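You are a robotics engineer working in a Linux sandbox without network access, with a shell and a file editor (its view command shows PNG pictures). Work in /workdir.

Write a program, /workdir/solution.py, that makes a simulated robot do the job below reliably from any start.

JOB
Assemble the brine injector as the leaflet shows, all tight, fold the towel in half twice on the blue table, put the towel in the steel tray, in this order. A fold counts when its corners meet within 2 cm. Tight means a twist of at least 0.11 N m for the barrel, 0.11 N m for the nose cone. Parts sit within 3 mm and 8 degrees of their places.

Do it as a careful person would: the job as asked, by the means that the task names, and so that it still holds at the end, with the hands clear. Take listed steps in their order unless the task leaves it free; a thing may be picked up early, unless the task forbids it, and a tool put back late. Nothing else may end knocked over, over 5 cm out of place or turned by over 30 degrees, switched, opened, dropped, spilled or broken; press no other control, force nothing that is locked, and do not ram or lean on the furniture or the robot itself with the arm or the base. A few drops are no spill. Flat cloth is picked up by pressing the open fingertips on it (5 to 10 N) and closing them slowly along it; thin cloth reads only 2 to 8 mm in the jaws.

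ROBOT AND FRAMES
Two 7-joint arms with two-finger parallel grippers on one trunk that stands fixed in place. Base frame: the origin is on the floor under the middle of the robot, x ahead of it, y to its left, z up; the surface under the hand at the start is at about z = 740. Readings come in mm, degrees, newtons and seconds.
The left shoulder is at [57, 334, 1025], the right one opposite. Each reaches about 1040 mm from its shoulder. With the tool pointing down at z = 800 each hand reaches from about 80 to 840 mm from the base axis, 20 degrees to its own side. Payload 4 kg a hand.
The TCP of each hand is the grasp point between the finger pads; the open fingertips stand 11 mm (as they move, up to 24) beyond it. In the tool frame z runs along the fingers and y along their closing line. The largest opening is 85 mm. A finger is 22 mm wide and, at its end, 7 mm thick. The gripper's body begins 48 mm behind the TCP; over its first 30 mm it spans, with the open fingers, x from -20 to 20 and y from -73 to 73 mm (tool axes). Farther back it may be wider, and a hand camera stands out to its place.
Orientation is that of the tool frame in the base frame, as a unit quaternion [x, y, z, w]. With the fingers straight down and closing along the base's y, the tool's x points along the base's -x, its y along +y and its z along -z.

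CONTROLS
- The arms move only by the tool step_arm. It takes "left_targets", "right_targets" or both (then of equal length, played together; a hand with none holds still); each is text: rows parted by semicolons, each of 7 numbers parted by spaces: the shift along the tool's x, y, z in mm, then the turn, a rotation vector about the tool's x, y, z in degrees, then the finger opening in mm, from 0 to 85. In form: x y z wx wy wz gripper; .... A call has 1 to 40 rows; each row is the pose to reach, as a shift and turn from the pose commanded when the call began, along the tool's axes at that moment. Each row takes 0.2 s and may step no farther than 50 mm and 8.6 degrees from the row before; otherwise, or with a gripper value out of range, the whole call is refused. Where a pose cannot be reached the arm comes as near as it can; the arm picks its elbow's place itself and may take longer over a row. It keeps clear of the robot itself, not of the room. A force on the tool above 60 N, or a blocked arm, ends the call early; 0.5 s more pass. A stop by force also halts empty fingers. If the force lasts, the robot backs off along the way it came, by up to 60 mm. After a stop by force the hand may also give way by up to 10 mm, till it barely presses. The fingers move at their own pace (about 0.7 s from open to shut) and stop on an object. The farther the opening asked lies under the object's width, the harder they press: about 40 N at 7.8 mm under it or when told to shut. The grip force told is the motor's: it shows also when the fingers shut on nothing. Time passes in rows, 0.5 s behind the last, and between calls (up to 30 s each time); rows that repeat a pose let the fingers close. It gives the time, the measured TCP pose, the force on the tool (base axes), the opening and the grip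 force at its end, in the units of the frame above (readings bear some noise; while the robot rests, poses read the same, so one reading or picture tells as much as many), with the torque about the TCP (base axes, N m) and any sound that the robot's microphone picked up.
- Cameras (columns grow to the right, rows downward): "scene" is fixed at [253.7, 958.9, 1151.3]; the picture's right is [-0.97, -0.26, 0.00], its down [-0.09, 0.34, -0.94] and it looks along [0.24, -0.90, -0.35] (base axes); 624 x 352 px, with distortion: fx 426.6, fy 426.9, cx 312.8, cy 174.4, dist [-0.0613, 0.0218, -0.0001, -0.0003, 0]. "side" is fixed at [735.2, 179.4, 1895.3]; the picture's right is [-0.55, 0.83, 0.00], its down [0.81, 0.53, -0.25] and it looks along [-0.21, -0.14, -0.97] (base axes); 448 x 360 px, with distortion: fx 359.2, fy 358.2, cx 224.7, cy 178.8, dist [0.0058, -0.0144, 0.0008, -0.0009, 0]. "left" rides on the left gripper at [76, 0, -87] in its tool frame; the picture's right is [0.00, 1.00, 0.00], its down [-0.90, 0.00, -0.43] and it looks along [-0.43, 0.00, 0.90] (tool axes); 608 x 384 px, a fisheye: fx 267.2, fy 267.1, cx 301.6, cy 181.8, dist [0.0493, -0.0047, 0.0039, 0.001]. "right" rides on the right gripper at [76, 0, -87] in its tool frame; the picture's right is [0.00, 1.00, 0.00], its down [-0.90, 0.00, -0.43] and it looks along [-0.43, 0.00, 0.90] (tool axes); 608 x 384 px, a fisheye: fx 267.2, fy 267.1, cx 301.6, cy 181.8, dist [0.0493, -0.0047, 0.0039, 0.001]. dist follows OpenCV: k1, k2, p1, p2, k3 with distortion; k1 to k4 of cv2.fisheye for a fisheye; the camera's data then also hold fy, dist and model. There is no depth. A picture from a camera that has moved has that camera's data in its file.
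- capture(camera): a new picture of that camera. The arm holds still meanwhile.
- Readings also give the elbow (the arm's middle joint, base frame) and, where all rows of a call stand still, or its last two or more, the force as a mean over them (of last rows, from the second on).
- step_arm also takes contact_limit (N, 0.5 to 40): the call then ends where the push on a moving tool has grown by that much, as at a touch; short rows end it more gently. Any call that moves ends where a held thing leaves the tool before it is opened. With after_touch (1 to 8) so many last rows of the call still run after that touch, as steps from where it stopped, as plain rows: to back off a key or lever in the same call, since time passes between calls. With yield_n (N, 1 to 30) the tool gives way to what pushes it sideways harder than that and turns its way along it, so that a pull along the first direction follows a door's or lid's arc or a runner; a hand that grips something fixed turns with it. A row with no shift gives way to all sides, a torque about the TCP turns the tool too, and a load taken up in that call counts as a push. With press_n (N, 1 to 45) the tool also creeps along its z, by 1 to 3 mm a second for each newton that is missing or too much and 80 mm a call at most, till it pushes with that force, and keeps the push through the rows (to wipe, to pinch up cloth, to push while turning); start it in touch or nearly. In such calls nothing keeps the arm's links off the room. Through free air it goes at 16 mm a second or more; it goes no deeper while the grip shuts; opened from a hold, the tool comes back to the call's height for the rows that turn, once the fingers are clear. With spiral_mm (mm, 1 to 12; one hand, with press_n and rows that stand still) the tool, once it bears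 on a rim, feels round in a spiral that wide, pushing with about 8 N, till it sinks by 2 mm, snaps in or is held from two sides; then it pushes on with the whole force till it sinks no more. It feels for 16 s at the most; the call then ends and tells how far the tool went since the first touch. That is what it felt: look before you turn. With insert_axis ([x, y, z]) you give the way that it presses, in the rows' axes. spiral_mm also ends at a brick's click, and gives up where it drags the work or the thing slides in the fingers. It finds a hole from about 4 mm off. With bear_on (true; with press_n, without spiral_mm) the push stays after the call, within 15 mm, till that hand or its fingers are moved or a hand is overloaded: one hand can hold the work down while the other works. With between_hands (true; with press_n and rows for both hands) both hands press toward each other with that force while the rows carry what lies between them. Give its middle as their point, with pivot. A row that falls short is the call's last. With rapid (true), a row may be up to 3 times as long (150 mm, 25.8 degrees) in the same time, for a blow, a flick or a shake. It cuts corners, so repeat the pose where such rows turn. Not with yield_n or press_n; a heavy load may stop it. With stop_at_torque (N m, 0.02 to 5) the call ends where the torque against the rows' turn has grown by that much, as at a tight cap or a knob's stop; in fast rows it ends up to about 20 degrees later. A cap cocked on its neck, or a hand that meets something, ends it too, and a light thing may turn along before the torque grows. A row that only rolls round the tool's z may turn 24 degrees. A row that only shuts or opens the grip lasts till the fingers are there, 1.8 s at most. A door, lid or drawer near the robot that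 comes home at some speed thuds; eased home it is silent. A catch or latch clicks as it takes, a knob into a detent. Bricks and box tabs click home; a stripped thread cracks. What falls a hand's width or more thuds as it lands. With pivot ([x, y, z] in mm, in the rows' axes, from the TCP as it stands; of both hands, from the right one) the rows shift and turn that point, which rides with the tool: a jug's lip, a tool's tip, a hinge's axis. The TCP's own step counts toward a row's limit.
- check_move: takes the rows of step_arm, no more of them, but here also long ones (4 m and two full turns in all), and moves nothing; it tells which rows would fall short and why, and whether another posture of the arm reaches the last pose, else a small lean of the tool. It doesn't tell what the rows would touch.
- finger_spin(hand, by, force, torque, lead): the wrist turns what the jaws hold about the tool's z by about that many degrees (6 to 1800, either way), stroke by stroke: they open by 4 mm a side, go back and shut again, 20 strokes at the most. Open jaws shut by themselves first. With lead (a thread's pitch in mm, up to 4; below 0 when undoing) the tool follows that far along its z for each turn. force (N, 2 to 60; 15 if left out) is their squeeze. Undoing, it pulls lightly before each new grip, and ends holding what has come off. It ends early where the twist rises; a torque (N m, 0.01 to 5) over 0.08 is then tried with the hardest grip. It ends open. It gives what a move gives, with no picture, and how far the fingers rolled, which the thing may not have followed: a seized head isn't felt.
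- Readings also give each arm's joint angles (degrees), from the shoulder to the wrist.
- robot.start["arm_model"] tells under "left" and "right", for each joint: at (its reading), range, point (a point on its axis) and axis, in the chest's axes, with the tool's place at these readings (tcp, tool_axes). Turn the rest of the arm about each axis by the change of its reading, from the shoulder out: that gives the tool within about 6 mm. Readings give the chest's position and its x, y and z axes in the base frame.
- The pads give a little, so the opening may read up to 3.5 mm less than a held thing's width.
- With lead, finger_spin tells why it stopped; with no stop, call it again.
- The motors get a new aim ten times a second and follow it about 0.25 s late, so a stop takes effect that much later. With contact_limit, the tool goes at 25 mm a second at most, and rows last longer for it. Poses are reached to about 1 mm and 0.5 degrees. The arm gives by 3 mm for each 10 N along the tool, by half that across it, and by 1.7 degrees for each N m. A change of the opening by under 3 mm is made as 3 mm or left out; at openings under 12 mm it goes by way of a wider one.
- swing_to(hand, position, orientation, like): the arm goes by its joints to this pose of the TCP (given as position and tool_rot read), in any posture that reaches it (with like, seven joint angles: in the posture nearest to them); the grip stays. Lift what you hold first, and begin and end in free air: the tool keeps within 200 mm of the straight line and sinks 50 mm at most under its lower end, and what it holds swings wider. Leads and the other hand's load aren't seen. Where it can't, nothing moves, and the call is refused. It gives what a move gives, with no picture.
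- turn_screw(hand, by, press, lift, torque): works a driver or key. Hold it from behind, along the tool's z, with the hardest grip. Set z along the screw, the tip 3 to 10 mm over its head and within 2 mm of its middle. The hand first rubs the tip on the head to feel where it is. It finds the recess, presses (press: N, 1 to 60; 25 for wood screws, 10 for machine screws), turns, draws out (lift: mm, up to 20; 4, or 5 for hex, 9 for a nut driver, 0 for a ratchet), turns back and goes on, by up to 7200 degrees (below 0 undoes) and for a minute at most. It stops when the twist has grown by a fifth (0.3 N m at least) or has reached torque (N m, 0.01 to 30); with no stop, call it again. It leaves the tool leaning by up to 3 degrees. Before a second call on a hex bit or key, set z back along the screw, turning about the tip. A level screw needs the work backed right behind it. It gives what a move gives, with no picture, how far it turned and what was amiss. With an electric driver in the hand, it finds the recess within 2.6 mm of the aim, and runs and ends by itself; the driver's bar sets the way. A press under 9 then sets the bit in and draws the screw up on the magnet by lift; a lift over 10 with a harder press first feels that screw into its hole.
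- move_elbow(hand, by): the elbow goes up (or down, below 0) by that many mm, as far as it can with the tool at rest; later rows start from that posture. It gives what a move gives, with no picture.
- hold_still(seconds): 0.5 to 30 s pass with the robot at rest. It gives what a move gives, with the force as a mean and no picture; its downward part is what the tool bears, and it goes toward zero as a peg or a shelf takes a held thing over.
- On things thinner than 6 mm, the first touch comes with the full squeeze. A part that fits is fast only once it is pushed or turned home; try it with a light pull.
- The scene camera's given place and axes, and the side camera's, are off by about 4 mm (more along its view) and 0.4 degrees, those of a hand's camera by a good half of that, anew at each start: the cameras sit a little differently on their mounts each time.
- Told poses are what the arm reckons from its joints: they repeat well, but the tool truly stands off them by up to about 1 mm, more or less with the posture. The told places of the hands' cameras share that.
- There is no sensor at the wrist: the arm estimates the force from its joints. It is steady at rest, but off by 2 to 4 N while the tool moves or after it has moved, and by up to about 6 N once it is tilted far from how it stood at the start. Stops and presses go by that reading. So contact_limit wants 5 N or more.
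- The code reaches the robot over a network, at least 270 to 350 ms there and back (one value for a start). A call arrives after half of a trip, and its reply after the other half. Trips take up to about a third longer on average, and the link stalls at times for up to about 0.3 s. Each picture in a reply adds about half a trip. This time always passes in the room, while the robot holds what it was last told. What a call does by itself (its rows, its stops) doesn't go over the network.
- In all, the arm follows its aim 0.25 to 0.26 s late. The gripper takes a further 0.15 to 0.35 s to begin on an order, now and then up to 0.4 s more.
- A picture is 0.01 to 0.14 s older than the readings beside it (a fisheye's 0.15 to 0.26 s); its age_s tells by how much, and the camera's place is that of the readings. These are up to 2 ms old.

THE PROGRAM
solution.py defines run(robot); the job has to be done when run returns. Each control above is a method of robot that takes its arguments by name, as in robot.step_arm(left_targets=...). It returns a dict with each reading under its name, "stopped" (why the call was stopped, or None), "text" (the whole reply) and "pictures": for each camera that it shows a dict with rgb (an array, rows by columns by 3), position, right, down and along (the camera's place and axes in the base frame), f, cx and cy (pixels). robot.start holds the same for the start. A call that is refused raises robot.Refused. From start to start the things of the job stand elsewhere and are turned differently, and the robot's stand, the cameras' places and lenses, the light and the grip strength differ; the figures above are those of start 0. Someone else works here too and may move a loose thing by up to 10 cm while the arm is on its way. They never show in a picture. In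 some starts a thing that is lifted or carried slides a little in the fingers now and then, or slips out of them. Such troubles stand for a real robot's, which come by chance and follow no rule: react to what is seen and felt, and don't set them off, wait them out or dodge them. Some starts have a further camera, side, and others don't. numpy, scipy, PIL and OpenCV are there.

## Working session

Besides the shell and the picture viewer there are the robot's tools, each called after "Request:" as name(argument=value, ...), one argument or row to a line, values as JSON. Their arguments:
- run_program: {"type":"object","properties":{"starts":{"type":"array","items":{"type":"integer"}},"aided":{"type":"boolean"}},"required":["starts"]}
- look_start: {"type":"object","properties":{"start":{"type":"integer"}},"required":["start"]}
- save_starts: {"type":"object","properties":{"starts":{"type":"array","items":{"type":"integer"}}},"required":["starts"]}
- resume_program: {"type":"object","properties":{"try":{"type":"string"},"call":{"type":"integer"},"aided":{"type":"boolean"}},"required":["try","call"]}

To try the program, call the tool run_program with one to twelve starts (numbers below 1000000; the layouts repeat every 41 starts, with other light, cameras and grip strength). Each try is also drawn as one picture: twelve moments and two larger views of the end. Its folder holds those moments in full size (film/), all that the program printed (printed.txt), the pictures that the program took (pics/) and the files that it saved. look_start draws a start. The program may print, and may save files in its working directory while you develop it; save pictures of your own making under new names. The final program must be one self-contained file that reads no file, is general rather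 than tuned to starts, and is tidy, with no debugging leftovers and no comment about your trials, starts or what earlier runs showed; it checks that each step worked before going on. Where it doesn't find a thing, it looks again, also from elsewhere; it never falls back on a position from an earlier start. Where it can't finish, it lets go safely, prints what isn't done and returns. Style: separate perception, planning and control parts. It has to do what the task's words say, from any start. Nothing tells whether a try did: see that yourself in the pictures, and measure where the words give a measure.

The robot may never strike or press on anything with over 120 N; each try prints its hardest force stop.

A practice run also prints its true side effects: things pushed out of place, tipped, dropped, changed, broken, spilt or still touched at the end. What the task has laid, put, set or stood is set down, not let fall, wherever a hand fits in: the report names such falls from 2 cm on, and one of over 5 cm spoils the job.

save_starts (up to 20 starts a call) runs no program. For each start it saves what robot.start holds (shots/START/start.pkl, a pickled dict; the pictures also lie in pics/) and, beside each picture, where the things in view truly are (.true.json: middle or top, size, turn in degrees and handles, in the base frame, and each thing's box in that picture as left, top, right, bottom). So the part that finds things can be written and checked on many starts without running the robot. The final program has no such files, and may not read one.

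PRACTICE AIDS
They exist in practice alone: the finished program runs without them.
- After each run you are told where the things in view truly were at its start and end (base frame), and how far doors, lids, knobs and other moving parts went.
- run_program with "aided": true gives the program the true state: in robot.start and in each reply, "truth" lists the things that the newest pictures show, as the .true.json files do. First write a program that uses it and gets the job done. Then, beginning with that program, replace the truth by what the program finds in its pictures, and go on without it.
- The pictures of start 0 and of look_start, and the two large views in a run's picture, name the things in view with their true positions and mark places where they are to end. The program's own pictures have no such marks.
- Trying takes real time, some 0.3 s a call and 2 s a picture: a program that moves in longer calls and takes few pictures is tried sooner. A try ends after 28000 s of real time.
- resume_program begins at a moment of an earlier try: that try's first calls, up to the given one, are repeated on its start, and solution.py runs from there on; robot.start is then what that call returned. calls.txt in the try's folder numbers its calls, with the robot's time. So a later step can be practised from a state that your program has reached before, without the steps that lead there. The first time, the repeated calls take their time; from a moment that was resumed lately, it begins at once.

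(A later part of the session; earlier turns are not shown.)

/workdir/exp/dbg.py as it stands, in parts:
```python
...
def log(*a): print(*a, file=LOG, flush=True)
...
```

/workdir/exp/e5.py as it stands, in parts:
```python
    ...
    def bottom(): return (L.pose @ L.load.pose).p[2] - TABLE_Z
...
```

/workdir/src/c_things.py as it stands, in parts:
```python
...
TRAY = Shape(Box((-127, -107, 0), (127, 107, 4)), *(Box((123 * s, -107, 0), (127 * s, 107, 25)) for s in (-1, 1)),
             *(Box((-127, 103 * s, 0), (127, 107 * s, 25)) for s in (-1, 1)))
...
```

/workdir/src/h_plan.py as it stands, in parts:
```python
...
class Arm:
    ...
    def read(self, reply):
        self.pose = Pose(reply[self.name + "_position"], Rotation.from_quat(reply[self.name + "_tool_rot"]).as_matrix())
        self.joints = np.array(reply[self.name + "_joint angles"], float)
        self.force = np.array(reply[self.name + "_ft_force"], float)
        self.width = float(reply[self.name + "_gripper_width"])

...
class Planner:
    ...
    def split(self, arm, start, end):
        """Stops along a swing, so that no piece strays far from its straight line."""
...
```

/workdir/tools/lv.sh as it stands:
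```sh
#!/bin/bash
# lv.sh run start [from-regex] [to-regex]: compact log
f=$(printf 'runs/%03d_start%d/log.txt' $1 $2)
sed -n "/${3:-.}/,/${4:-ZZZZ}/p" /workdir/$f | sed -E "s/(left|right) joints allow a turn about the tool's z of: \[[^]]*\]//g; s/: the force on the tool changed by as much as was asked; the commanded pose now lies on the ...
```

```bash
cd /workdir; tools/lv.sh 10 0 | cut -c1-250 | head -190
```

```text
START 0
 #1 check right hand would fall short: row 23, 24, 25, 26 (row 23: joint 6, 7 at its end (1 is at the shoulder); short by 6.0 mm and 140.0 degrees; another posture of the arm reaches the last pose)
 #3 t=6.1 l [ 650.8 256.3 1064.9] F[-0.6 0.1 -1.2] w85.2 rows 21 q144 
 #4 check right hand would fall short: row 23, 24, 25, 26 (row 23: joint 6, 7 at its end (1 is at the shoulder); short by 6.0 mm and 140.0 degrees; another posture of the arm reaches the last pose)
 #5 swing_to t=16.7 r [ 650.7 -243.8 1065.1] F[-0.6 -0.1 -2.1] w85.2 q185 dq 1
 #6 v001_left_survey.pkl
 #7 v002_right_survey.pkl
TRAY [ 595.2 -392.7 740. ] -3 0.90 None
FURN [('table top', [680.0, -72.0], 0.79), ('board', [510.0, 312.0], 0.96), ('tray', [595.0, -393.0], 0.9), ('leaflet', [711.0, 39.0], 0.96), ('stand', [632.0, 166.0], 0.92)]
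 #9 t=25.7 l [651.1 287.6 940.4] F[ 0.3 -0.1 -1. ] w85.2 rows 4 q21 
 #10 v003_left_survey.pkl
 #12 t=28.3 l [500.2 288.9 941.4] F[ 0.2 -1.3 -0.7] w85.2 rows 5 q30 
 #13 v004_left_survey.pkl
 #15 t=30.9 l [396.9 288.5 946.6] F[ 1.3 1.2 -0.8] w85.2 rows 4 q9 
 #16 v005_left_survey.pkl
 #18 t=33.9 l [619.8 163.8 916. ] F[-0.3 -0.6 0.5] w85.2 rows 7 q47 
 #19 v006_left_survey.pkl
 #21 t=37.7 l [618.4 168.1 916.4] F[-0.1 -1. -0.8] w85.2 rows 10 q62 
 #22 v007_left_survey.pkl
SEARCH winged cap [508.9 79.5 747.3] 0.79 cpu 1.7 truth [509.0, 78.0, 747.0] t0 y131 z[740.0, 755.0]
SEARCH nose cone [763.5 371.4 756. ] 0.89 cpu 2.2 truth [761.0, 369.0, 756.0] t0 y128 z[740.0, 772.0]
SEARCH piston [484.9 344.8 760.1] 0.91 cpu 1.6 truth [484.0, 343.0, 759.0] t0 y128 z[750.0, 769.0]
SEARCH dose collar [523.6 211.3 747.3] 0.90 cpu 1.0 truth [523.0, 210.0, 747.0] t0 y-112 z[740.0, 754.0]
SEARCH needle guard [411.7 444.3 746.9] 0.77 cpu 1.0 truth [411.0, 442.0, 747.0] t90 y40 z[740.0, 754.0]
SEARCH needle [569.9 278.3 781. ] 0.63 cpu 1.4 truth [569.0, 277.0, 781.0] t0 y-90 z[750.0, 812.0]
SEARCH plunger [634.6 310.8 809.5] 0.53 cpu 7.6 truth [634.0, 310.0, 809.0] t0 y-90 z[750.0, 869.0]
SEARCH wide nozzle [382. 142.6 747.5] 0.76 cpu 1.8 truth [382.0, 141.0, 747.0] t90 y-44 z[740.0, 755.0]
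SEARCH barrel [645.9 434.3 756.5] 0.60 cpu 10.8 truth [644.0, 432.0, 756.0] t90 y-141 z[740.0, 773.0]
SEARCH return spring [574.2 408.9 753.9] 0.72 cpu 1.0 truth [573.0, 406.0, 754.0] t0 y11 z[740.0, 768.0]
SURVEY t=38 stand [615.6 171.1 780.5] [-0. 0. 1.] -
SURVEY t=38 winged cap [508.9 79.5 747.3] [ 0. -0. 1.] truth [509.0, 78.0, 747.0] t0 y131 z[740.0, 755.0]
SURVEY t=38 nose cone [763.5 371.4 756. ] [-0. 0. 1.] truth [761.0, 369.0, 756.0] t0 y128 z[740.0, 772.0]
SURVEY t=38 piston [484.9 344.8 760.1] [-0. -0. 1.] truth [484.0, 343.0, 759.0] t0 y128 z[750.0, 769.0]
SURVEY t=38 dose collar [523.6 211.3 747.3] [-0. 0. 1.] truth [523.0, 210.0, 747.0] t0 y-112 z[740.0, 754.0]
SURVEY t=38 needle guard [411.7 444.3 746.9] [ 0.8 0.6 -0. ] truth [411.0, 442.0, 747.0] t90 y40 z[740.0, 754.0]
SURVEY t=38 needle [569.9 278.3 781. ] [-0. -0. 1.] truth [569.0, 277.0, 781.0] t0 y-90 z[750.0, 812.0]
SURVEY t=38 plunger [634.6 310.8 809.5] [ 0. -0. 1.] truth [634.0, 310.0, 809.0] t0 y-90 z[750.0, 869.0]
SURVEY t=38 wide nozzle [382. 142.6 747.5] [ 0.7 -0.7 -0. ] truth [382.0, 141.0, 747.0] t90 y-44 z[740.0, 755.0]
SURVEY t=38 barrel [645.9 434.3 756.5] [-0.8 -0.6 -0. ] truth [644.0, 432.0, 756.0] t90 y-141 z[740.0, 773.0]
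SURVEY t=38 return spring [574.2 408.9 753.9] [-0. -0. 1.] truth [573.0, 406.0, 754.0] t0 y11 z[740.0, 768.0]
===== plunger seat t=38
STEP cpu 2.9 left plunger seat (150, 0) hold [ 0. 0. 115.6] costs [0. 0. 0.] open 21.0 21.0 pick z [-0. 0. -1.] place z [ 0. -0. -1.]
 #24 t=71.7 l [591.9 345.8 854.7] F[ 0.5 -0.8 -0.5] w85.2 rows 12 q61 
 #25 v008_left_plunger-look.pkl
 #26 swing_to t=73.9 l [592.1 346. 904.8] F[ 0.3 -2. -1.5] w85.2 q7 dq 3
 #27 swing_to t=77.6 l [634.5 310.4 919. ] F[-0.1 0.4 -1.5] w85.2 q53 dq 2
 #28 t=79.2 l [634.5 310.4 918.8] F[-0.1 0.4 -1.6] w20.8 rows 1 q0 
 #29 v009_left_plunger-look.pkl
SEEN plunger [634.4 311. 809.4] [0. 0. 1.] scores 0.43 0.59 truth [634.0, 310.0, 809.0] t0 y-90 z[750.0, 869.0]
 #30 t=83.1 l [634.7 311.2 873.1] F[ 0.5 -0.5 -0.7] w20.8 cl8 rows 10 q6 
 #31 t=85.1 l [634. 311.2 865.7] F[ 0. -1.2 0. ] w20.8 cl6.0 rows 6 q1 
 #32 t=86.7 l [634. 311.1 865.9] F[ 0. -1.3 0.1] w8.0 rows 1 q0 
 #33 t=88.6 l [633.9 310.4 906.1] F[ 0.6 -0.5 -1.3] w8.0 rows 5 q5 
TAKEN width 8.0
 #35 t=91.6 l [629.8 171.7 973. ] F[ 0.4 -0.4 -0.5] w8.0 rows 7 q14 
 #37 t=100.2 r [557.1 44.7 845. ] F[3.4 0.1 1.8] w85.2 rows 37 q166 
 #38 t=102.2 l [631.4 171.6 946.4] F[ 0.4 0.8 -1.5] w8.0 cl8 rows 6 q3 
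 bottom [631.4 171.6 90.8] 
 #39 v010_left_plunger-align.pkl
 #40 v011_right_plunger-align.pkl
HELD plunger [631.7 171.2 892. ] [-0. 0. 1.] sup 0.51 change [ 0.5 0.2 -1.8] [0. 0.1 0.3] off [ -1.3 -0.1 -10.3] known [0.67, 0.68, 0.85, 0.85] cpu 2.5 truth [631.0, 171.0, 891.0] t0 y-93 z[831.0, 950.0]
MOUTH [630.6 171. 822.2]
 #41 t=107.5 l [630.5 171. 942.4] F[-0.4 -0.4 0.2] w8.0 cl6.25 rows 4 q0 
 bottom [631.2 170.5 88.5] 
 #42 t=108.9 l [630.5 172.1 937.9] F[ 0.5 -1.2 -0.5] w8.0 cl6.25 rows 3 q0 
 bottom [631.2 171.6 84. ] 
 #43 t=111.1 l [630. 170.2 930.9] F[ 1.2 -0.4 -1. ] w8.0 cl6.0 rows 7 q0 
 bottom [629.6 170. 77. ] 
 #44 t=115.3 l [630.5 171.7 879.5] F[-0.1 0.4 -0.2] w8.0 cl7.5 rows 15 q7 stopped in row 15 (left hand) TOUCH 
 bottom [630.7 172. 25.6] TOUCH
 #45 t=132.7 l [630.7 171.3 878.5] F[ 0.8 -1.1 8.4] w8.0 {'press_n': 8, 'spiral_mm': 3.5, 'insert_axis': [0.005419832149077361, 0.004752345446351756, 0.9999740199786367]} rows 2 q1 the left tool went since the first touch: [-0.2, 0.1, -0.9] 
 #46 t=136.6 l [629.7 173.4 939.1] F[ 0.2 0.4 -2.5] w8.0 rows 15 q9 
INSERT False [629.4 172.9 85.2]
 #48 t=138.3 l [630.2 171.2 974.2] F[ 1.4 0.3 -0.7] w8.0 r [557.2 44.4 845.4] F[3.5 0.2 1.8] w85.2 rows 2 q4 
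 #49 t=141.1 l [630.7 171.4 944.2] F[ 0.6 -0.2 -0.6] w8.0 cl8 rows 6 q3 
 bottom [630.6 170.8 90.3] 
 #50 v012_left_plunger-align.pkl
 #51 v013_right_plunger-align.pkl
HELD plunger [631.2 170.8 890.8] [ 0. -0. 1.] sup 0.54 change [ 0.4 -0. -1. ] [-0.1 -0.5 0.2] off [ 0. 0.3 -9.1] known [0.69, 0.69, 0.83, 0.84] cpu 2.5 truth [630.0, 170.0, 888.0] t0 y-90 z[829.0, 948.0]
MOUTH [630.6 171. 822.2]
 #52 t=146.2 l [629.6 171. 940. ] F[ 0.4 0.2 -1.2] w8.0 cl6.25 rows 3 q1 
 bottom [630.3 170.8 87.1] 
 #53 t=147.4 l [629.4 172.1 937.6] F[ 0.2 -0.4 -0.4] w8.0 cl6.25 rows 2 q0 
 bottom [630.1 171.9 84.7] 
 #54 t=149.8 l [629.1 171.6 930.8] F[-1.3 -0.9 -0.3] w8.0 cl6.0 rows 8 q1 
 bottom [630.3 170.6 77.9] 
 #55 t=153.6 l [629.7 171.5 872. ] F[-0.9 0.1 -0.4] w8.0 cl7.5 rows 15 q8 
 bottom [630.9 170.7 19.1] 
 #56 t=156.3 l [630.1 171.2 867.1] F[ 0.6 -0.1 0.1] w8.0 cl6.1 rows 12 q1 stopped in row 9 (left hand) TOUCH 
 bottom [631.8 170.3 14.2] TOUCH
INSERT True [631.8 170.3 14.2]
 #57 t=159.1 l [630.1 172.2 867.2] F[ 0.5 -0.5 -0.6] w20.4 rows 4 q0 
 #58 t=161.3 l [629.6 172.4 920.1] F[-0.4 -0.7 -1.8] w20.8 rows 7 q7 
 #59 v014_left_plunger-done.pkl
 #60 v015_right_plunger-done.pkl
SEATED plunger [631.3 170.7 10.8] rise -0.4 sup 0.71 truth [630.0, 170.0, 811.0] t0 y-90 z[752.0, 871.0]
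===== dose collar seat t=161
STEP cpu 0.7 left dose collar seat (0, -12) hold [ 4.3 0. 31. ] costs [1.5 0. 0.7] open 34.0 34.0 pick z [-0.2 -0. -1. ] place z [ 0. -0.2 -1. ]
 #62 t=167.3 l [525.4 198.6 818.7] F[ 0.8 -0.1 -0.2] w24.4 rows 10 q25 
 #63 swing_to t=169.1 r [497. -0.5 895.7] F[ 5.8 -0.5 1.4] w85.2 q14 dq 1
 #64 swing_to t=172.7 r [ 479.6 -99.3 1100.1] F[ 4.1 -2. 1.9] w85.2 q57 dq 4
 #65 swing_to t=177.5 r [ 605.8 -87.5 1116.1] F[ 3.7 -2.6 2.8] w85.2 q73 dq 1
 #66 swing_to t=180.4 r [ 551.8 -170.8 1056. ] F[ 4.1 -1.6 0.4] w85.2 q38 dq 1
 #67 swing_to t=183.4 r [ 480.2 -395.9 1100.7] F[ 1.9 -1.8 2. ] w85.2 q38 dq 1
 #68 swing_to t=186.6 r [ 355.4 -131.7 1240.3] F[ 0.2 -2.8 -0.1] w85.2 q44 dq 6
 #69 swing_to t=189.1 r [ 445.6 -71.9 1059.1] F[ 1.6 -1.6 1.3] w85.2 q28 dq 2
 #70 v016_left_dose-collar-look.pkl
 #72 t=193.9 l [535.4 214.3 814.9] F[ 0.7 0.6 -0.3] w33.5 rows 15 q96 
 #73 v017_left_dose-collar-look.pkl
SEEN dose collar [524. 210. 747.] [ 0. -0. 1.] scores 0.91 0.87 truth [523.0, 210.0, 747.0] t0 y-112 z[740.0, 754.0]
 #74 t=195.7 l [537.3 211.2 815.4] F[-0.2 0.6 -1.7] w33.5 rows 1 q2 
 #75 t=198.2 l [529.6 211.1 778.6] F[-0.8 -1.3 0.1] w33.5 cl8 rows 8 q4 
 #76 t=200.2 l [528.7 211.2 770.9] F[ 0.1 0.7 -1.1] w33.5 cl6.0 rows 6 q0 
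 #77 t=201.6 l [528.5 211.2 770.9] F[ 0.3 0.6 -0.9] w20.4 rows 1 q0 
 #78 t=203.4 l [528.6 211. 811.2] F[-0.5 0. -1.6] w20.4 rows 5 q4 
TAKEN width 20.4
 #80 t=209.8 l [629.1 176. 936.3] F[-0.2 -1.2 -1.1] w20.4 r [557.5 44.1 860.2] F[ 7. -2.5 2.3] w85.2 rows 24 q128 
 #81 t=211.8 l [630.7 175.3 910. ] F[-0.4 -0.4 0.2] w20.4 cl8 rows 6 q2 
 bottom [630.9 170.9 139. ] 
 #82 v018_left_dose-collar-align.pkl
 #83 v019_right_dose-collar-align.pkl
HELD dose collar [630.3 171.1 887.2] [0. 0. 1.] sup 0.72 change [ 0. 0.6 -1.2] [-0. 0.1 0. ] off [ 0.9 1. -10.6] known [0.68, 0.66, 0.65, 0.71] cpu 0.2 truth [630.0, 170.0, 887.0] t0 y-27 z[880.0, 894.0]
MOUTH [631.1 172. 869.6]
 #84 t=214.8 l [630.4 176.7 905.6] F[ 0.5 0.4 -0.8] w20.4 cl6.25 rows 4 q1 
 bottom [630.2 172.5 135.8] 
 #85 t=216.2 l [632.8 175.8 902.1] F[ 0.5 -0.5 -1.2] w20.4 cl6.25 rows 3 q1 
 bottom [632.3 171.8 132.3] 
 #86 t=218.6 l [630.7 175.7 894.4] F[ 0.3 0.1 -2. ] w20.4 cl6.0 rows 8 q2 
 bottom [630.6 171.5 124.6] 
 #87 t=222.6 l [631.3 176.7 829.9] F[-0.1 0.6 0.4] w20.4 cl7.5 rows 16 q7 
 bottom [630.9 172.5 60.1] 
 #88 t=224.8 l [631.5 176.1 822.7] F[ 0.7 -1.2 -0.5] w20.4 cl6.1 rows 7 q0 
 bottom [631. 172.1 52.8] 
INSERT True [631. 172.1 52.8]
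 #89 t=226.6 l [631.5 176.1 822.7] F[ 0.7 -1.1 -0.4] w34.4 rows 4 q0 
 #90 t=228.7 l [630.9 185. 866.8] F[ 0. -1. -1.5] w34.4 rows 6 q5 
 #91 v020_left_dose-collar-done.pkl
 #92 v021_right_dose-collar-done.pkl
SEATED dose collar [630.9 172.6 26.1] rise -0.5 sup 0.76 truth [630.0, 170.0, 775.0] t0 y-11 z[768.0, 782.0]
===== return spring seat t=229
STEP cpu 0.8 left return spring seat (0, -12) hold [ 2.6 0. 40.4] costs [0.6 0. 2.1] open 26.5 26.5 pick z [-0.1 -0.2 -1. ] place z [ 0. -0.2 -1. ]
 #94 t=234.2 l [582.8 401.3 825. ] F[ 0.2 -0.4 -0.9] w34.4 rows 10 q35 
 #95 v022_left_return-spring-look.pkl
 #97 t=239.1 l [582.3 417.8 823.8] F[ 1.1 0.2 -0.1] w26.4 rows 15 q95 
 #98 v023_left_return-spring-look.pkl
SEEN return spring [573.4 406.4 753.8] [0. 0. 1.] scores 0.67 0.72 truth [573.0, 406.0, 754.0] t0 y11 z[740.0, 768.0]
 #99 t=241.0 l [581.6 415. 824.9] F[-0.2 1.3 -0.8] w26.4 rows 1 q0 
 #100 t=243.4 l [576.2 409.4 787.4] F[-0.9 0.3 -1.3] w26.4 cl8 rows 8 q4 
 #101 t=245.4 l [575.5 408.3 780.5] F[ 0.1 0.7 -1.1] w26.4 cl6.0 rows 5 q1 
 #102 t=247.0 l [575.6 408.4 780.7] F[ 0. 0.9 -0.8] w14.0 rows 1 q0 
 #103 t=248.8 l [574.9 408.9 820.9] F[-0.5 -0.2 -1.6] w14.0 rows 5 q4 
TAKEN width 14.0
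 #105 t=252.0 l [629.3 174.7 943.6] F[ 0.3 0.2 -2. ] w0.0 r [557.4 44.6 859.6] F[ 5.2 -2.8 3.3] w85.2 rows 9 q57 heard: thud stopped in row 9 (left hand): the held thing left the tool; the commanded pose is now the measured one 
PRINT At the return spring: the left hand lost what it held
HUNT return spring [629.3 174.7 943.6] truth [655.0, 234.0, 746.0] t90 y-98 z[737.0, 756.0]
 #107 t=255.5 l [578.8 175.4 931. ] F[ 0. 0. -1.3] w77.5 rows 12 q88 
 #108 v024_left_return-spring-hunt.pkl
SEARCH return spring [656.6 231.6 762.7] 0.62 cpu 0.4 truth [655.0, 234.0, 746.0] t90 y-98 z[737.0, 756.0]
STEP cpu 3.6 left return spring seat (0, -12) hold [ 4.1 0. 40.2] costs [0.6 9.9 2.2] open 26.5 26.5 pick z [ 0.6 -0.1 -0.8] place z [-0. 0.2 -1. ]
 #110 t=264.6 l [649.7 266.7 824.6] F[-0.4 -0.5 -2.1] w84.8 rows 15 q97 
 #111 v025_left_return-spring-hunt.pkl
 #113 t=269.4 l [611.7 240.6 818.8] F[-0.3 -0.8 0.4] w26.4 rows 14 q80 
 #114 v026_left_return-spring-hunt.pkl
SEEN return spring [653.6 232.1 753.8] [-1. 0. 0.3] scores 0.34 0.38 truth [655.0, 234.0, 746.0] t90 y-98 z[737.0, 756.0]
HUNT return spring [656.6 231.6 762.7] truth [655.0, 234.0, 746.0] t90 y-98 z[737.0, 756.0]
 #115 swing_to t=272.3 l [612. 240.5 869.5] F[ 0.4 -1.7 -0.3] w26.4 q9 dq 3
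 #116 swing_to t=277.0 l [605.9 231.9 931.3] F[ 0.8 0.4 -0.4] w26.4 q71 dq 3
 #117 t=278.7 l [605.8 231.7 930.9] F[ 0.8 0.4 -0.4] w85.2 rows 1 q0 
 #118 v027_left_return-spring-hunt.pkl
SEARCH return spring [656. 234.7 746.3] 0.47 cpu 3.0 truth [655.0, 234.0, 746.0] t90 y-98 z[737.0, 756.0]
STEP cpu 4.0 left return spring push () hold [-21.6 -1. -14.4] costs [0. 5.6 5.6] open 0.0 0.0 pick z [-0. 0. -1.] place z [-0. 0. -1.]
 #120 t=289.6 l [645.4 227.3 816.8] F[ 0.4 -0.1 0.4] w85.2 rows 9 q32 
 #121 v028_left_return-spring-hunt.pkl
 #123 t=292.8 l [627.8 238.9 838. ] F[ 0.7 -0.9 -0.5] w0.0 rows 8 q41 
 #124 v029_left_return-spring-hunt.pkl
SEEN return spring [656.2 233.9 746.3] [ 1. -0.1 -0. ] scores 0.46 0.51 truth [655.0, 234.0, 746.0] t90 y-98 z[737.0, 756.0]
 #125 t=297.2 l [628.1 237.6 775.6] F[ 0.1 0.1 -0.8] w0.0 cl8 rows 13 q7 
 #126 t=299.2 l [628.5 237.1 768.4] F[ 0.3 -0.1 0. ] w0.0 cl6.0 rows 6 q1 
 #127 t=302.4 l [656.9 239. 768.3] F[-0.7 0.6 -1.5] w0.0 cl12 rows 12 q7 
 #128 t=305.1 l [653.6 239.2 838.7] F[-0.4 -0.7 -0.9] w0.0 rows 9 q7 
STEP cpu 2.9 left return spring aside (0, -90) hold [22.6 0. 7. ] costs [ 2.4 5.2 30.2] open 26.5 26.5 pick z [ 0. -0. -1.] place z [ 0. -0. -1.]
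 #130 t=311.2 l [683. 246. 817.6] F[ 0.4 0.5 -1.4] w24.8 rows 7 q25 
 #131 v030_left_return-spring-hunt.pkl
 #132 check left hand would fall short: row 25, 26, 27, 28, 29, 30 (row 25: joint 7 at its end (1 is at the shoulder); short by 0.0 mm and 40.0 degrees; another posture of the arm reaches the last pose)
 #133 swing_to t=314.5 l [659.7 290.4 867.7] F[ 0. -0.8 -2.4] w24.8 q6 dq 1
 #134 swing_to t=328.0 l [666.1 278.1 863.8] F[-0.7 -1.2 0. ] w24.8 q233 dq 2
 #135 swing_to t=329.4 l [687.3 232.3 813.8] F[-0.3 0.1 -0.7] w24.8 q6 dq 3
 #136 v031_left_return-spring-hunt.pkl
SEEN return spring [684.1 235.7 746.2] [ 1. -0.2 -0. ] scores 0.53 0.64 truth [683.0, 237.0, 746.0] t90 y-98 z[737.0, 756.0]
 #137 t=331.5 l [691.2 235.3 814.3] F[-0.8 -0.9 -0.8] w24.8 rows 1 q2 
```

```bash
cd /workdir; cat > tools/ls.sh <<'E'
#!/bin/bash
# ls.sh run start [from] [to]: only the notable lines of a log
/workdir/tools/lv.sh "$@" | grep -vE "^(SURVEY|SEARCH.*ZZ|MOUTH|TRAY| bottom[^T]*$| #[0-9]+ v[0-9]|FURN)" | awk '!/^ #/ || /stopped|heard|press_n|finger_spin|check/' | sed -E "s/; the commanded pose is now the measured one//; s/, 'insert_axis': \[[^]]*\]//; s/ cpu [0-9.]+//; s/ \(1 is at the shoulder\)//; s/; another posture of the arm reaches the last pose//; s/stopped in row ([0-9]+) \([a-z]+ hand\)/@\1/; s/ known \[[^]]*\]//; s/ pick z.*//; s/ z\[[0-9., ]*\]//; s/\.0([],])/\1/g" | cut -c1-${W:-200}
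E
chmod +x tools/ls.sh; tools/ls.sh 10 0 "#137" | head -60
```

```text
TAKEN width 12.8
 #142 check left hand would fall short: row 26, 27, 28 (row 26: joint 6, 7 at its end; short by 3.0 mm and 104.0 degrees)
 #144 swing_to t=346.9 l [608. 264.1 886.3] F[ 0.2 -1.1 -0.7] w0.0 q51 heard: thud stopped (left hand): the held thing left the tool dq 153
PRINT At the return spring: the left hand lost what it held
HUNT return spring [608. 264.1 886.3] truth [613, 237, 747] t90 y105
SEARCH return spring [613.7 237.9 753.8] 0.75 truth [613, 236, 746] t90 y105
STEP left return spring seat (0, 0) hold [ 0. 0. 43.6] costs [0.8 8.3 2.1] open 19.5 26.5
SEEN return spring [617.3 236.6 746.3] [1. 0.3 0. ] scores 0.47 0.48 truth [613, 236, 746] t90 y105
STEP None
STEP None
SEEN return spring [614.4 237.1 746.3] [ 1. 0.3 -0. ] scores 0.41 0.42 truth [613, 236, 746] t90 y105
PRINT At the return spring: no hand can get at the return spring
STEP None
STEP None
SEEN return spring [614.3 237. 746.2] [ 1. 0.3 -0. ] scores 0.42 0.44 truth [613, 236, 746] t90 y105
PRINT At the return spring: no hand can get at the return spring
STEP None
STEP None
SEEN return spring [614.2 236.7 746.2] [1. 0.3 0. ] scores 0.40 0.45 truth [613, 236, 746] t90 y105
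PRINT At the return spring: no hand can get at the return spring
STEP None
STEP None
SEEN return spring [614.4 236.7 746.3] [ 1. 0.3 -0. ] scores 0.40 0.40 truth [613, 236, 746] t90 y105
PRINT At the return spring: no hand can get at the return spring
STEP None
STEP None
SEEN return spring [614.5 237. 746.3] [1. 0.3 0. ] scores 0.40 0.42 truth [613, 236, 746] t90 y105
PRINT At the return spring: no hand can get at the return spring
STEP None
STEP None
SEEN return spring [614.3 236.7 746.2] [ 1. 0.3 -0. ] scores 0.43 0.46 truth [613, 236, 746] t90 y105
PRINT At the return spring: no hand can get at the return spring
STEP None
STEP None
SEEN return spring [612.3 236. 746.3] [1. 0.2 0. ] scores 0.37 0.37 truth [613, 236, 746] t90 y105
HUNT return spring [614.3 236.7 746.2] truth [613, 236, 746] t90 y105
SEARCH return spring [619.1 238.4 754. ] 0.44 truth [613, 236, 746] t90 y105
PRINT At the return spring: no hand can get at the return spring
FAIL Traceback (most recent call last):
 File "solution.py", line 2896, in guarded
 try: job()
 ~~~^^
 File "solution.py", line 2938, in <lambda>
 guarded(rig, lambda: assembly_only(rig, scout))
 ~~~~~~~~~~~~~^^^^^^^^^^^^
 File "solution.py", line 2905, in assembly_only
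 scout.survey(); Assembly(rig, scout).run()
 ~~~~~~~~~~~~~~~~~~~~~~~~^^
 File "solution.py", line 2419, in run
 self.persist(part, "seat")
 ~~~~~~~~~~~~^^^^^^^^^^^^^^
 File "solution.py", line 2845, in new
 r = old(*a, **k); CPU[0] = time.process_time() - t0
 File "solution.py", line 2434, in persist
 raise Failure(f"the {part.name} could not be fitted")
<run_path>.Failure: the return spring could not be fitted

PRINT FAIL <run_path>.Failure: the return spring could not be fitted
END t=508
```

```bash
cd /workdir; tools/ls.sh 10 1 "===== plunger" | grep -v "^SEEN\|^STEP\|^TAKEN" | head -120
```

```text
===== plunger seat t=39
HELD plunger [578.9 169.5 890.5] [0. 0. 1.] sup 0.48 change [-1. -0.1 -0.1] [-0. -0.4 -0.5] off [ 1.2 0.4 -8.7] truth [579, 169, 890] t0 y88
OFFSET
 #41 t=106.8 l [578.1 170.8 877.5] F[1.6 0. 2.7] w8.0 cl7.5 rows 15 q8 @15 TOUCH 
 bottom [577.9 170.4 24.3] TOUCH
 #42 t=124.2 l [577.9 170.6 875.9] F[-2. 1.4 7.3] w8.0 {'press_n': 8, 'spiral_mm': 3.5} rows 2 q1 the left tool went since the first touch: [-0.5, 0, -1.5] 
INSERT False [577.7 170.5 87.6]
HELD plunger [581.6 170.1 891.8] [-0.1 -0. 1. ] sup 0.41 change [ 2.2 0.2 -1.3] [-0.1 3.5 -1.3] off [ -5.2 -2.2 -10.2] truth [582, 170, 891] t5 y92
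HELD plunger [580.2 169.6 890.5] [0. 0. 1.] sup 0.50 change [ 0.4 -0.1 0.6] [ 0.2 0. -0.4] off [-0.3 0.1 -8.8] truth [580, 170, 889] t1 y90
 #58 t=156.8 l [581. 170.5 865.7] F[1.1 0.1 1.9] w8.0 cl6.1 rows 12 q0 @10 TOUCH 
 bottom [580.2 169.9 13.1] TOUCH
INSERT True [580.2 169.9 13.1]
SEATED plunger [580.4 169.4 10.1] rise -1.2 sup 0.62 truth [580, 170, 811] t0 y90
===== dose collar seat t=161
HELD dose collar [578.8 167.6 886.8] [-0. 0. 1.] sup 0.82 change [-1.9 -0.8 0.1] [ 0.1 -0.1 0. ] off [ 1. 2.4 -11.1] truth [579, 168, 886] t0 y-22
HELD dose collar [579.6 169.7 884.8] [-0. 0. 1.] sup 0.80 change [ 0. -0.1 -0.3] [ 0. -0.1 -0. ] off [ 0.3 0.1 -9. ] truth [580, 170, 885] t0 y-23
OFFSET
INSERT True [578.7 168.4 52.7]
SEATED dose collar [578.8 169. 27.6] rise 1.8 sup 0.76 truth [579, 169, 775] t0 y-17
===== return spring seat t=208
HUNT return spring [594. 479. 754.] truth [592, 478, 754] t0 y-116
SEARCH return spring [592.1 476.2 754. ] 0.40 truth [592, 478, 754] t0 y-116
SEARCH return spring [591.9 477.7 754.4] 0.42 truth [592, 478, 754] t0 y-116
SEARCH return spring [590.2 482.2 755.4] 0.66 truth [592, 478, 754] t0 y-116
HELD return spring [579.7 169.2 891.9] [ 0. -0. 1.] sup 0.63 change [-0.2 0.3 1.1] [0.1 0. 0. ] off [-0.4 -0.2 -7.3] truth [580, 169, 893] t0 y-106
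OFFSET
 #128 t=282.7 l [581.7 167.8 912.7] F[ 1.2 -0.4 2.6] w12.8 cl6.0 rows 9 q0 @9 TOUCH 
 bottom [581.3 168.2 129.5] TOUCH
 #129 t=300.1 l [582.3 167.9 912.3] F[-0.2 -0.7 7.9] w12.8 {'press_n': 8, 'spiral_mm': 3.5} rows 2 q1 the left tool went since the first touch: [0.4, 0.1, -0.4] 
INSERT False [580.4 167.9 134.3]
HELD return spring [579.7 170.3 892.6] [-0. 0. 1.] sup 0.64 change [-0.6 0.5 -0.2] [ 0. -0. -0.] off [ 0. -1. -8.] truth [580, 170, 895] t3 y-106
INSERT True [579.7 169.7 47. ]
SEATED return spring [580.3 169.2 40.6] rise -0.9 sup 0.46 truth [580, 169, 796] t0 y-104
===== winged cap seat t=323
HELD winged cap [581.4 170.7 883.5] [0. 0. 1.] sup 0.55 change [-0.8 -1.7 2.8] [-0.2 0.2 -0. ] off [-1.7 -1.7 -7.4] truth [582, 171, 884] t6 y-91
OFFSET
 #165 t=365.7 l [578.3 169.8 838.5] F[1. 0.3 0.9] w32.0 cl6.1 rows 12 q1 @10 TOUCH 
 bottom [580.2 170.6 70.4] TOUCH
INSERT True [580.2 170.6 70.4]
SEATED winged cap [579.3 170.7 68.1] rise 0.5 sup 0.72 truth [579, 170, 817] t0 y-90
===== piston seat t=370
HELD piston [578.5 169. 887.7] [0.1 0. 1. ] sup 0.60 change [-1.6 0.1 0.6] [-0. -7.6 0. ] off [ 2.5 2.1 -8.1] truth [580, 169, 888] t0 y-15
HELD piston [578.7 170.2 889.1] [ 0. -0. 1.] sup 0.84 change [ 1.4 -0.5 -0.8] [0. 0.2 0. ] off [ 0.5 0. -9.9] truth [579, 170, 889] t7 y74
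OFFSET
 #195 t=414.0 l [576.8 173. 902.1] F[ 0.7 0.2 -0.3] w25.6 cl6.0 rows 8 q0 @6 TOUCH 
 bottom [577.3 170.9 132. ] TOUCH
 #196 t=423.8 l [581.1 170.8 892.5] F[-0.3 -0.6 1. ] w25.6 {'press_n': 8, 'spiral_mm': 3.5} rows 2 q1 the left tool went since the first touch: [3.4, -1.9, -9.5] @2: it sank and bears again, or is hel
 #197 t=425.6 l [582.3 170.5 892.5] F[-0.2 -0.6 1.3] w25.6 cl6.1 rows 9 q0 @5 TOUCH 
 bottom [582.9 168.4 122.4] TOUCH
 #198 t=436.9 l [577.2 177.2 890.9] F[ 0.4 -4.7 9.4] w25.6 {'press_n': 8, 'spiral_mm': 3.5} rows 2 q2 the left tool went since the first touch: [-5, 6, -1.4] 
INSERT True [578.1 174.9 120.8]
 #199 t=439.3 l [578. 174.7 889.1] F[-0.4 -5.7 19.3] w25.6 cl18 rows 8 q0 heard: snap 
PRINT The piston was pressed with 38 N, but no click was heard
PRESSED clicks 0 [579.9 173.5 96.4]
SEATED piston [580.4 170.2 119.2] rise 1.5 sup 0.95 truth [581, 170, 868] t0 y68
===== barrel seat t=451
HELD barrel [581.5 170.1 927.4] [0. 0. 1.] sup 0.52 change [1.5 0.4 0.6] [-0. -1.4 0.1] off [-0.4 1. -8.9] truth [582, 170, 927] t1 y-144
OFFSET
 #226 t=493.4 l [568.2 159.8 901.8] F[-0.9 -1.7 2.7] w32.8 cl6.1 rows 13 q1 @9 TOUCH 
 bottom [580.8 169.1 79.6] TOUCH
INSERT True [580.8 169.1 79.6]
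 #233 finger_spin t=571.2 l [580. 170.1 891.3] F[-0.3 -0.4 0.1] w48.8 {'by': 720, 'force': 15, 'torque': 0.2, 'lead': 1.5} q6 fingers rolled: 720.0 strokes: 5 
SPIN (720, False) {'stopped': None, 't': 571.2, 'fingers rolled': 720, 'strokes': 5}
 #234 finger_spin t=583.7 l [579.7 170.4 891.6] F[ 0.7 0.5 -0.4] w49.2 {'by': 720, 'force': 15, 'torque': 0.2, 'lead': 1.5} q6 fingers rolled: 2.0 strokes: 2 stopped: the twist at the wrist rose to th
SPIN (2, True) {'stopped': 'the twist at the wrist rose to the torque asked for', 't': 583.7, 'fingers rolled': 2, 'strokes': 2}
SEATED barrel [580. 170. 75.9] rise -1.6 sup 0.80 truth [580, 170, 856] t0 y-142
===== nose cone seat t=586
HELD nose cone [579.8 167.9 921.4] [-0. 0. 1.] sup 0.78 change [-1.2 0.1 0.1] [ 0.1 -0.1 -0. ] off [ 0.2 2. -8.5] truth [580, 168, 921] t0 y15
OFFSET
 #256 t=621.0 l [582.7 170.8 923. ] F[-0.5 0.1 1. ] w40.8 cl6.0 rows 9 q1 @9 TOUCH 
 bottom [582. 170. 156.1] TOUCH
 #257 t=628.6 l [582.9 170.6 914.1] F[ 0.2 -0.9 0.8] w40.8 {'press_n': 8, 'spiral_mm': 3.5} rows 2 q1 the left tool went since the first touch: [-0.1, -0.3, -9.2] @2: it sank and bears again, or is he
INSERT True [582.2 169.9 147.2]
 #260 check left hand would fall short: row 23 (row 23: joint 6, 7 at its end; short by 1.0 mm and 3.0 degrees)
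 #266 finger_spin t=722.6 l [580.2 170.9 905.5] F[-0.3 0.9 -0.6] w60.8 {'by': 720, 'force': 15, 'torque': 0.2, 'lead': 1.5} q56 fingers rolled: 682.0 strokes: 6 stopped: the twist at the wrist rose to
SPIN (682, True) {'stopped': 'the twist at the wrist rose to the torque asked for', 't': 722.6, 'fingers rolled': 682, 'strokes': 6}
 #267 finger_spin t=735.5 l [580.1 170.8 905.8] F[-0.1 0.1 -0.7] w60.4 {'by': 720, 'force': 15, 'torque': 0.2, 'lead': 1.5} q7 fingers rolled: 2.0 strokes: 2 stopped: the twist at the wrist rose to th
SPIN (2, True) {'stopped': 'the twist at the wrist rose to the torque asked for', 't': 735.5, 'fingers rolled': 2, 'strokes': 2}
SEATED nose cone [579.9 170.6 143.9] rise -0.9 sup 0.86 truth [580, 171, 900] t0 y16
===== needle seat t=738
 #274 check left hand would fall short: row 25, 26, 27, 28, 29, 30, 31, 32, 33, 34, 35, 36, 37 (row 25: joint 7 at its end; short by 0.0 mm and 93.0 degrees)
HELD needle [579.6 169.5 957.2] [ 0. -0. 1.] sup 0.80 change [-0.8 -0.4 -1.4] [ 0. -0.1 0. ] off [ 0.2 1.2 -10.2] truth [580, 170, 957] t0 y-120
OFFSET
 #291 t=785.4 l [579.7 172.4 937.5] F[1. 0.6 2.2] w14.0 cl6.1 rows 9 q0 @7 TOUCH 
 bottom [579.2 171.7 168.8] TOUCH
INSERT True [579.2 171.7 168.8]
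 #293 t=790.9 l [580.7 171.7 930.6] F[-1.2 0.2 22.9] w13.6 cl28 rows 11 q1 heard: snap 
PRINT The needle was pressed with 38 N, but no click was heard
PRESSED clicks 0 [582. 170.3 161.1]
SEATED needle [580. 171.2 166.9] rise -0.0 sup 0.64 truth [580, 171, 938] t0 y-120
===== needle guard seat t=800
TIMEUP
PRINT time up
```

```bash
cd /workdir; cat > tmp/q10.py <<'E'
import re,glob,numpy as np
np.set_printoptions(precision=2,suppress=True)
seqs=[]
for f in glob.glob('runs/010_start*/log.txt'):
    m=None; cur=[]
    L=open(f).read().split('\n')
    for i,l in enumerate(L):
        if l.startswith('MOUTH') and 'None' not in l:
            m=np.array(l[l.index('[')+1:l.index(']')].split(),float); cur=[]; seqs.append(cur); off=L[i+1].startswith('OFFSET')
            if off: m=None
        elif l.startswith('   bottom') and m is not None:
            p=np.array(l[l.index('[')+1:l.index(']')].split(),float)
            if 'TOUCH' in l: m=None
            else: cur.append((p-m)[:2])
        elif l.startswith('INSERT') or 'spiral' in l: m=None
seqs=[np.array(s) for s in seqs if len(s)>=3]
print(len(seqs))
for k in range(4):
    a=np.array([s[k] for s in seqs if len(s)>k]); print(k,len(a),a.mean(0),a.std(0))
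for lag in (1,2):
    a=np.concatenate([s[:-lag] for s in seqs]); b=np.concatenate([s[lag:] for s in seqs]); print(lag,[np.corrcoef(a[:,i],b[:,i])[0,1].round(2) for i in (0,1)])
for s in seqs[:8]: print(s.T.round(1).tolist())
E
python tmp/q10.py; tools/lv.sh 10 1 "#291 " "#296" | cut -c1-150;  tools/lv.sh 10 1 "#198 " "#202" | cut -c1-150; head -12 runs/010_start1/calls.txt | cut -c1-200
```

```text
22
0 22 [-0.    0.03] [0.61 0.48]
1 22 [0.03 0.1 ] [0.58 0.39]
2 22 [-0.19 -0.29] [0.45 0.45]
3 17 [ 0.21 -0.04] [0.59 0.71]
1 [np.float64(-0.39), np.float64(-0.24)]
2 [np.float64(-0.13), np.float64(-0.23)]
[[-0.5, -0.4, -0.1, 0.8], [-1.2, 0.1, -0.1, 0.5]]
[[1.0, 0.2, -0.3, 0.3], [0.2, 0.2, -0.6, 0.8]]
[[0.0, 0.1, -0.2, -0.1, 0.7], [-0.7, -0.1, 0.3, -0.4, 0.1]]
[[0.2, -0.2, -0.1, 0.4, 0.3], [0.4, -0.2, -0.3, 0.0, 0.1]]
[[0.4, -0.1, -0.6, 0.1], [-0.8, 0.1, 0.2, 0.0]]
[[0.3, 0.1, -0.2], [0.6, -0.2, -0.4]]
[[-0.1, -0.8, 0.8, -0.7], [0.0, -0.6, -0.1, 0.5]]
[[0.6, -0.5, -0.5], [-0.1, -0.1, -0.1]]
 #291 t=785.4 l [579.7 172.4 937.5] F[1. 0.6 2.2] w14.0 cl6.1 rows 9 q0 stopped in row 7 (left hand) TOUCH 
 bottom [579.2 171.7 168.8] TOUCH
INSERT True [579.2 171.7 168.8]
 #292 t=787.8 l [580.6 172.3 937.1] F[-0.6 0.5 14.8] w14.0 cl18 rows 8 q0 
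 #293 t=790.9 l [580.7 171.7 930.6] F[-1.2 0.2 22.9] w13.6 cl28 rows 11 q1 heard: snap 
 #294 t=794.5 l [582. 171.1 929.8] F[-5. 1.3 47.2] w14.0 cl38 rows 14 q0 
PRINT The needle was pressed with 38 N, but no click was heard
PRESSED clicks 0 [582. 170.3 161.1]
 #295 t=797.4 l [581.2 171.5 930.1] F[ 0.5 -0.5 0.2] w27.6 rows 4 q0 
 #296 t=800.2 l [578.4 172.5 982.1] F[1.4 0.9 0.1] w27.6 rows 10 q7 
 #198 t=436.9 l [577.2 177.2 890.9] F[ 0.4 -4.7 9.4] w25.6 {'press_n': 8, 'spiral_mm': 3.5, 'insert_axis': [0.08423950006801251, -0.003512646326924162
INSERT True [578.1 174.9 120.8]
 #199 t=439.3 l [578. 174.7 889.1] F[-0.4 -5.7 19.3] w25.6 cl18 rows 8 q0 heard: snap 
 #200 t=442.3 l [578.7 174.3 883.1] F[-1.9 -5.7 29. ] w25.6 cl28 rows 11 q1 
 #201 t=446.0 l [578.8 176. 866.5] F[ 0. -4.5 29.5] w25.2 cl38 rows 14 q2 
PRINT The piston was pressed with 38 N, but no click was heard
PRESSED clicks 0 [579.9 173.5 96.4]
 #202 t=448.8 l [579.8 175.7 865.8] F[ 0.9 -1.2 0.1] w38.8 rows 4 q0 
1 0.8 s check_move
2 1.1 s check_move
3 6.2 s step_arm
4 6.5 s check_move
5 17.0 s swing_to
6 17.3 s capture
7 17.8 s capture
8 24.9 s check_move
9 26.5 s step_arm
10 26.8 s capture
11 27.4 s check_move
12 29.2 s step_arm
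```

```bash
cd /workdir; W=170 tools/ls.sh 10 3 "===== plunger" | grep -v "^SEEN\|^STEP\|^TAKEN\|check\|^ bottom" | cut -c1-170 | head -75; tools/lv.sh 10 3 | grep REFUSED | cut -c1-330
```

```text
===== plunger seat t=41
HELD plunger [580.2 170.8 892.9] [ 0. -0. 1.] sup 0.60 change [ 0.6 -0.4 -2.1] [ 0.2 -0.7 -0.8] off [ 0.1 -1. -10.7] truth [580, 171, 891] t0 y-89
OFFSET
 #41 t=110.1 l [577.3 171.3 879.7] F[ 0.1 -0.3 2.1] w7.9 cl7.5 rows 15 q7 @15 TOUCH 
 #42 t=125.1 l [578.2 167.3 867.5] F[0.9 0.3 0.1] w7.9 {'press_n': 8, 'spiral_mm': 3.5} rows 2 q1 the left tool went since the first touch: [1, -3.9, -12] @2: it sank and
INSERT True [579.5 170. 14. ]
SEATED plunger [579.9 169.8 12.8] rise 1.1 sup 0.65 truth [580, 169, 811] t0 y-90
===== dose collar seat t=130
 #61 t=158.1 l [512.1 149.5 916.5] F[-1.3 1.9 0.1] w0.0 r [617.2 29.2 860.2] F[ 0. -1.5 0.8] w85.2 rows 16 q44 @12: the held thing left the tool 
PRINT At the dose collar: the left hand lost what it held
HUNT dose collar [512.1 149.5 916.5] truth [484, 143, 747] t0 y172
SEARCH dose collar [483.3 143.6 747. ] 0.95 truth [484, 143, 747] t0 y172
HELD dose collar [578.4 171.6 886.9] [ 0. -0. 1.] sup 0.84 change [-1. 1. -0.3] [-0.1 0.1 -0. ] off [ 1.4 -2.8 -9.4] truth [579, 171, 886] t1 y-116
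HELD dose collar [579.1 168.4 886.5] [0. 0. 1.] sup 0.85 change [0.5 0.2 0.4] [-0. 0.2 -0. ] off [ 0.3 4.5 -8.4] truth [580, 168, 886] t1 y-115
HELD dose collar [579.8 173.8 887. ] [-0. -0. 1.] sup 0.75 change [-0.6 -0.1 -0.2] [ 0. 0.1 -0. ] off [-0.2 -3.8 -8.7] truth [580, 173, 886] t1 y-116
OFFSET
INSERT True [578.3 168.5 54.5]
SEATED dose collar [578.8 169.3 28.5] rise 0.2 sup 0.80 truth [579, 169, 775] t0 y-125
===== return spring seat t=224
HELD return spring [579.6 170.4 893.7] [ 0. -0. 1.] sup 0.53 change [ 0.2 0.2 -0.6] [-0. -0. -0.] off [-0.4 -0. -8.4] truth [579, 171, 893] t1 y-9
OFFSET
INSERT True [581.7 169.5 48. ]
SEATED return spring [580.1 169.6 44. ] rise 1.7 sup 0.41 truth [580, 169, 796] t0 y-20
===== winged cap seat t=270
HELD winged cap [578.3 171.3 887. ] [ 0. -0. 1.] sup 0.75 change [-1.1 1.1 0.2] [-0.4 -1.1 -0.1] off [ 1.1 -4.1 -9.2] truth [579, 170, 887] t4 y-91
HELD winged cap [579.5 166.7 886.6] [0. 0. 1.] sup 0.71 change [0.6 0. 0.2] [-0.3 -0.2 -0.2] off [-0.3 3.2 -7.3] truth [581, 166, 887] t3 y-90
HELD winged cap [579.1 169.9 888.7] [-0. 0. 1.] sup 0.73 change [-0.3 -0. -0.5] [-0.2 0.2 0.1] off [ 0.3 -2.3 -13.1] truth [580, 169, 888] t2 y-91
OFFSET
 #148 t=320.5 l [580. 168.7 836.1] F[-0.6 1.5 0.3] w36.0 cl6.1 rows 12 q1 @8 TOUCH 
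INSERT True [579.2 169.3 70.9]
SEATED winged cap [579.8 170.7 67.3] rise 0.1 sup 0.66 truth [580, 169, 817] t0 y-90
===== piston seat t=325
REFUSED swing_to {'hand': 'right', 'position': [75.11882202945435, -277.4115147291815, 950.7009172629781], 'like': [-48.12179658508833, 44.02154179185442, -48.37967422823
 #171 t=368.2 l [487.6 451.9 768.8] F[0.2 2.4 0.4] w25.2 cl6.0 rows 9 q1 @7 TOUCH 
PRINT At the piston: swing_to was refused: it found no way there; nothing moved
REFUSED swing_to {'hand': 'right', 'position': [89.59353165875393, -280.6076695529666, 942.1001696715515], 'like': [-48.21310334026786, 47.000262127135954, -48.4233215446
 #191 t=408.2 l [488.3 451. 769.2] F[-0.1 1.3 1. ] w25.2 cl6.0 rows 8 q0 @8 TOUCH 
PRINT At the piston: swing_to was refused: it found no way there; nothing moved
REFUSED swing_to {'hand': 'right', 'position': [90.1972225250297, -280.5637852199785, 941.863095380482], 'like': [-48.21310334026786, 47.000262127135954, -48.423321544637
 #212 t=449.3 l [488.4 451.9 768.5] F[ 1.3 0.9 -0.2] w25.2 cl6.0 rows 8 q0 @8 TOUCH 
PRINT At the piston: swing_to was refused: it found no way there; nothing moved
 #227 t=475.4 l [556.3 280.5 900.1] F[ 1.2 0.5 -0.2] w0.0 rows 19 q84 heard: thud @12: the held thing left the tool 
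PRINT At the piston: the left hand lost what it held
HUNT piston [556.3 280.5 900.1] truth [631, 398, 757] t66 y-72
SEARCH piston None 0.00 truth [802, 355, 753] t90 y-16
SEARCH piston None 0.00 truth [802, 355, 753] t90 y-16
SEARCH piston None 0.00 truth [802, 355, 753] t90 y-16
SEARCH piston None 0.00 truth [802, 355, 753] t90 y-16
SEARCH piston None 0.00 truth [802, 355, 753] t90 y-16
SEARCH piston [801.3 355.2 752.7] 0.93 truth [802, 355, 753] t90 y-16
HELD piston [579.7 170.1 888.9] [0. 0. 1.] sup 0.71 change [ 0.5 -0. -0.3] [ 0. 0.1 -0.1] off [ 0.4 -1. -8.7] truth [580, 171, 888] t1 y-71
OFFSET
 #264 t=534.3 l [562.2 155.2 868.2] F[1.4 0.6 1.9] w25.6 cl6.1 rows 11 q1 @8 TOUCH 
INSERT True [578.8 169.4 120.9]
 #265 t=536.8 l [562.4 154.8 866.8] F[ 0.6 1.2 14.7] w25.6 cl18 rows 8 q0 heard: snap 
 #267 t=543.5 l [559.8 153.1 836.4] F[-0.1 1.2 0.8] w0.0 cl38 rows 14 q1 @13: the held thing left the tool 
PRINT At the piston: the left hand lost what it held
HUNT piston [559.8 153.1 836.4] truth [582, 171, 869] t1 y-68
SEARCH piston [583.1 213.6 764.7] 0.12 truth [580, 169, 868] t0 y-68
SEARCH piston [544.3 237.8 760.2] 0.15 truth [580, 169, 868] t0 y-68
SEARCH piston [544.4 237.9 760.5] 0.50 truth [580, 169, 868] t0 y-68
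HUNT piston [544.4 237.9 760.5] truth [580, 169, 868] t0 y-68
SEARCH piston [607.6 122.8 764.6] 0.44 truth [580, 169, 868] t0 y-68
SEARCH piston [606.1 127.7 761.2] 0.19 truth [580, 169, 868] t0 y-68
SEARCH piston [539.1 15.2 753. ] 0.04 truth [580, 169, 868] t0 y-68
SEARCH piston [545.3 238.4 760.2] 0.40 truth [580, 169, 868] t0 y-68
SEARCH piston None 0.00 truth [580, 169, 868] t0 y-68
SEARCH piston None 0.00 truth [580, 169, 868] t0 y-68
SEARCH piston None 0.00 truth [580, 169, 868] t0 y-68
SEARCH piston None 0.00 truth [580, 169, 868] t0 y-68
SEARCH piston None 0.00 truth [580, 169, 868] t0 y-68
SEARCH piston None 0.00 truth [580, 169, 868] t0 y-68
SEARCH piston None 0.00 truth [580, 169, 868] t0 y-68
SEARCH piston None 0.00 truth [580, 169, 868] t0 y-68
SEARCH piston None 0.00 truth [580, 169, 868] t0 y-68
REFUSED swing_to {'hand': 'right', 'position': [75.11882202945435, -277.4115147291815, 950.7009172629781], 'like': [-48.12179658508833, 44.02154179185442, -48.37967422823861, 135.97092580653754, -0.5564738751578773, 73.97298096425546, 139.58417810518367], 'orientation': [0.2202872700650602, 0.8033791731019857, 0.0898401946016436
REFUSED swing_to {'hand': 'right', 'position': [89.59353165875393, -280.6076695529666, 942.1001696715515], 'like': [-48.21310334026786, 47.000262127135954, -48.42332154463705, 133.51653959135177, 0.9733852198701243, 74.51073474408818, 138.45890238694622], 'orientation': [0.21927305079399606, 0.8021130914189155, 0.095012220615036
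REFUSED swing_to {'hand': 'right', 'position': [90.1972225250297, -280.5637852199785, 941.863095380482], 'like': [-48.21310334026786, 47.000262127135954, -48.42332154463705, 133.44153959135178, 0.9733852198701243, 74.51073474408818, 138.45890238694622], 'orientation': [0.21956460338022482, 0.802338686707857, 0.09524481624753539,
```

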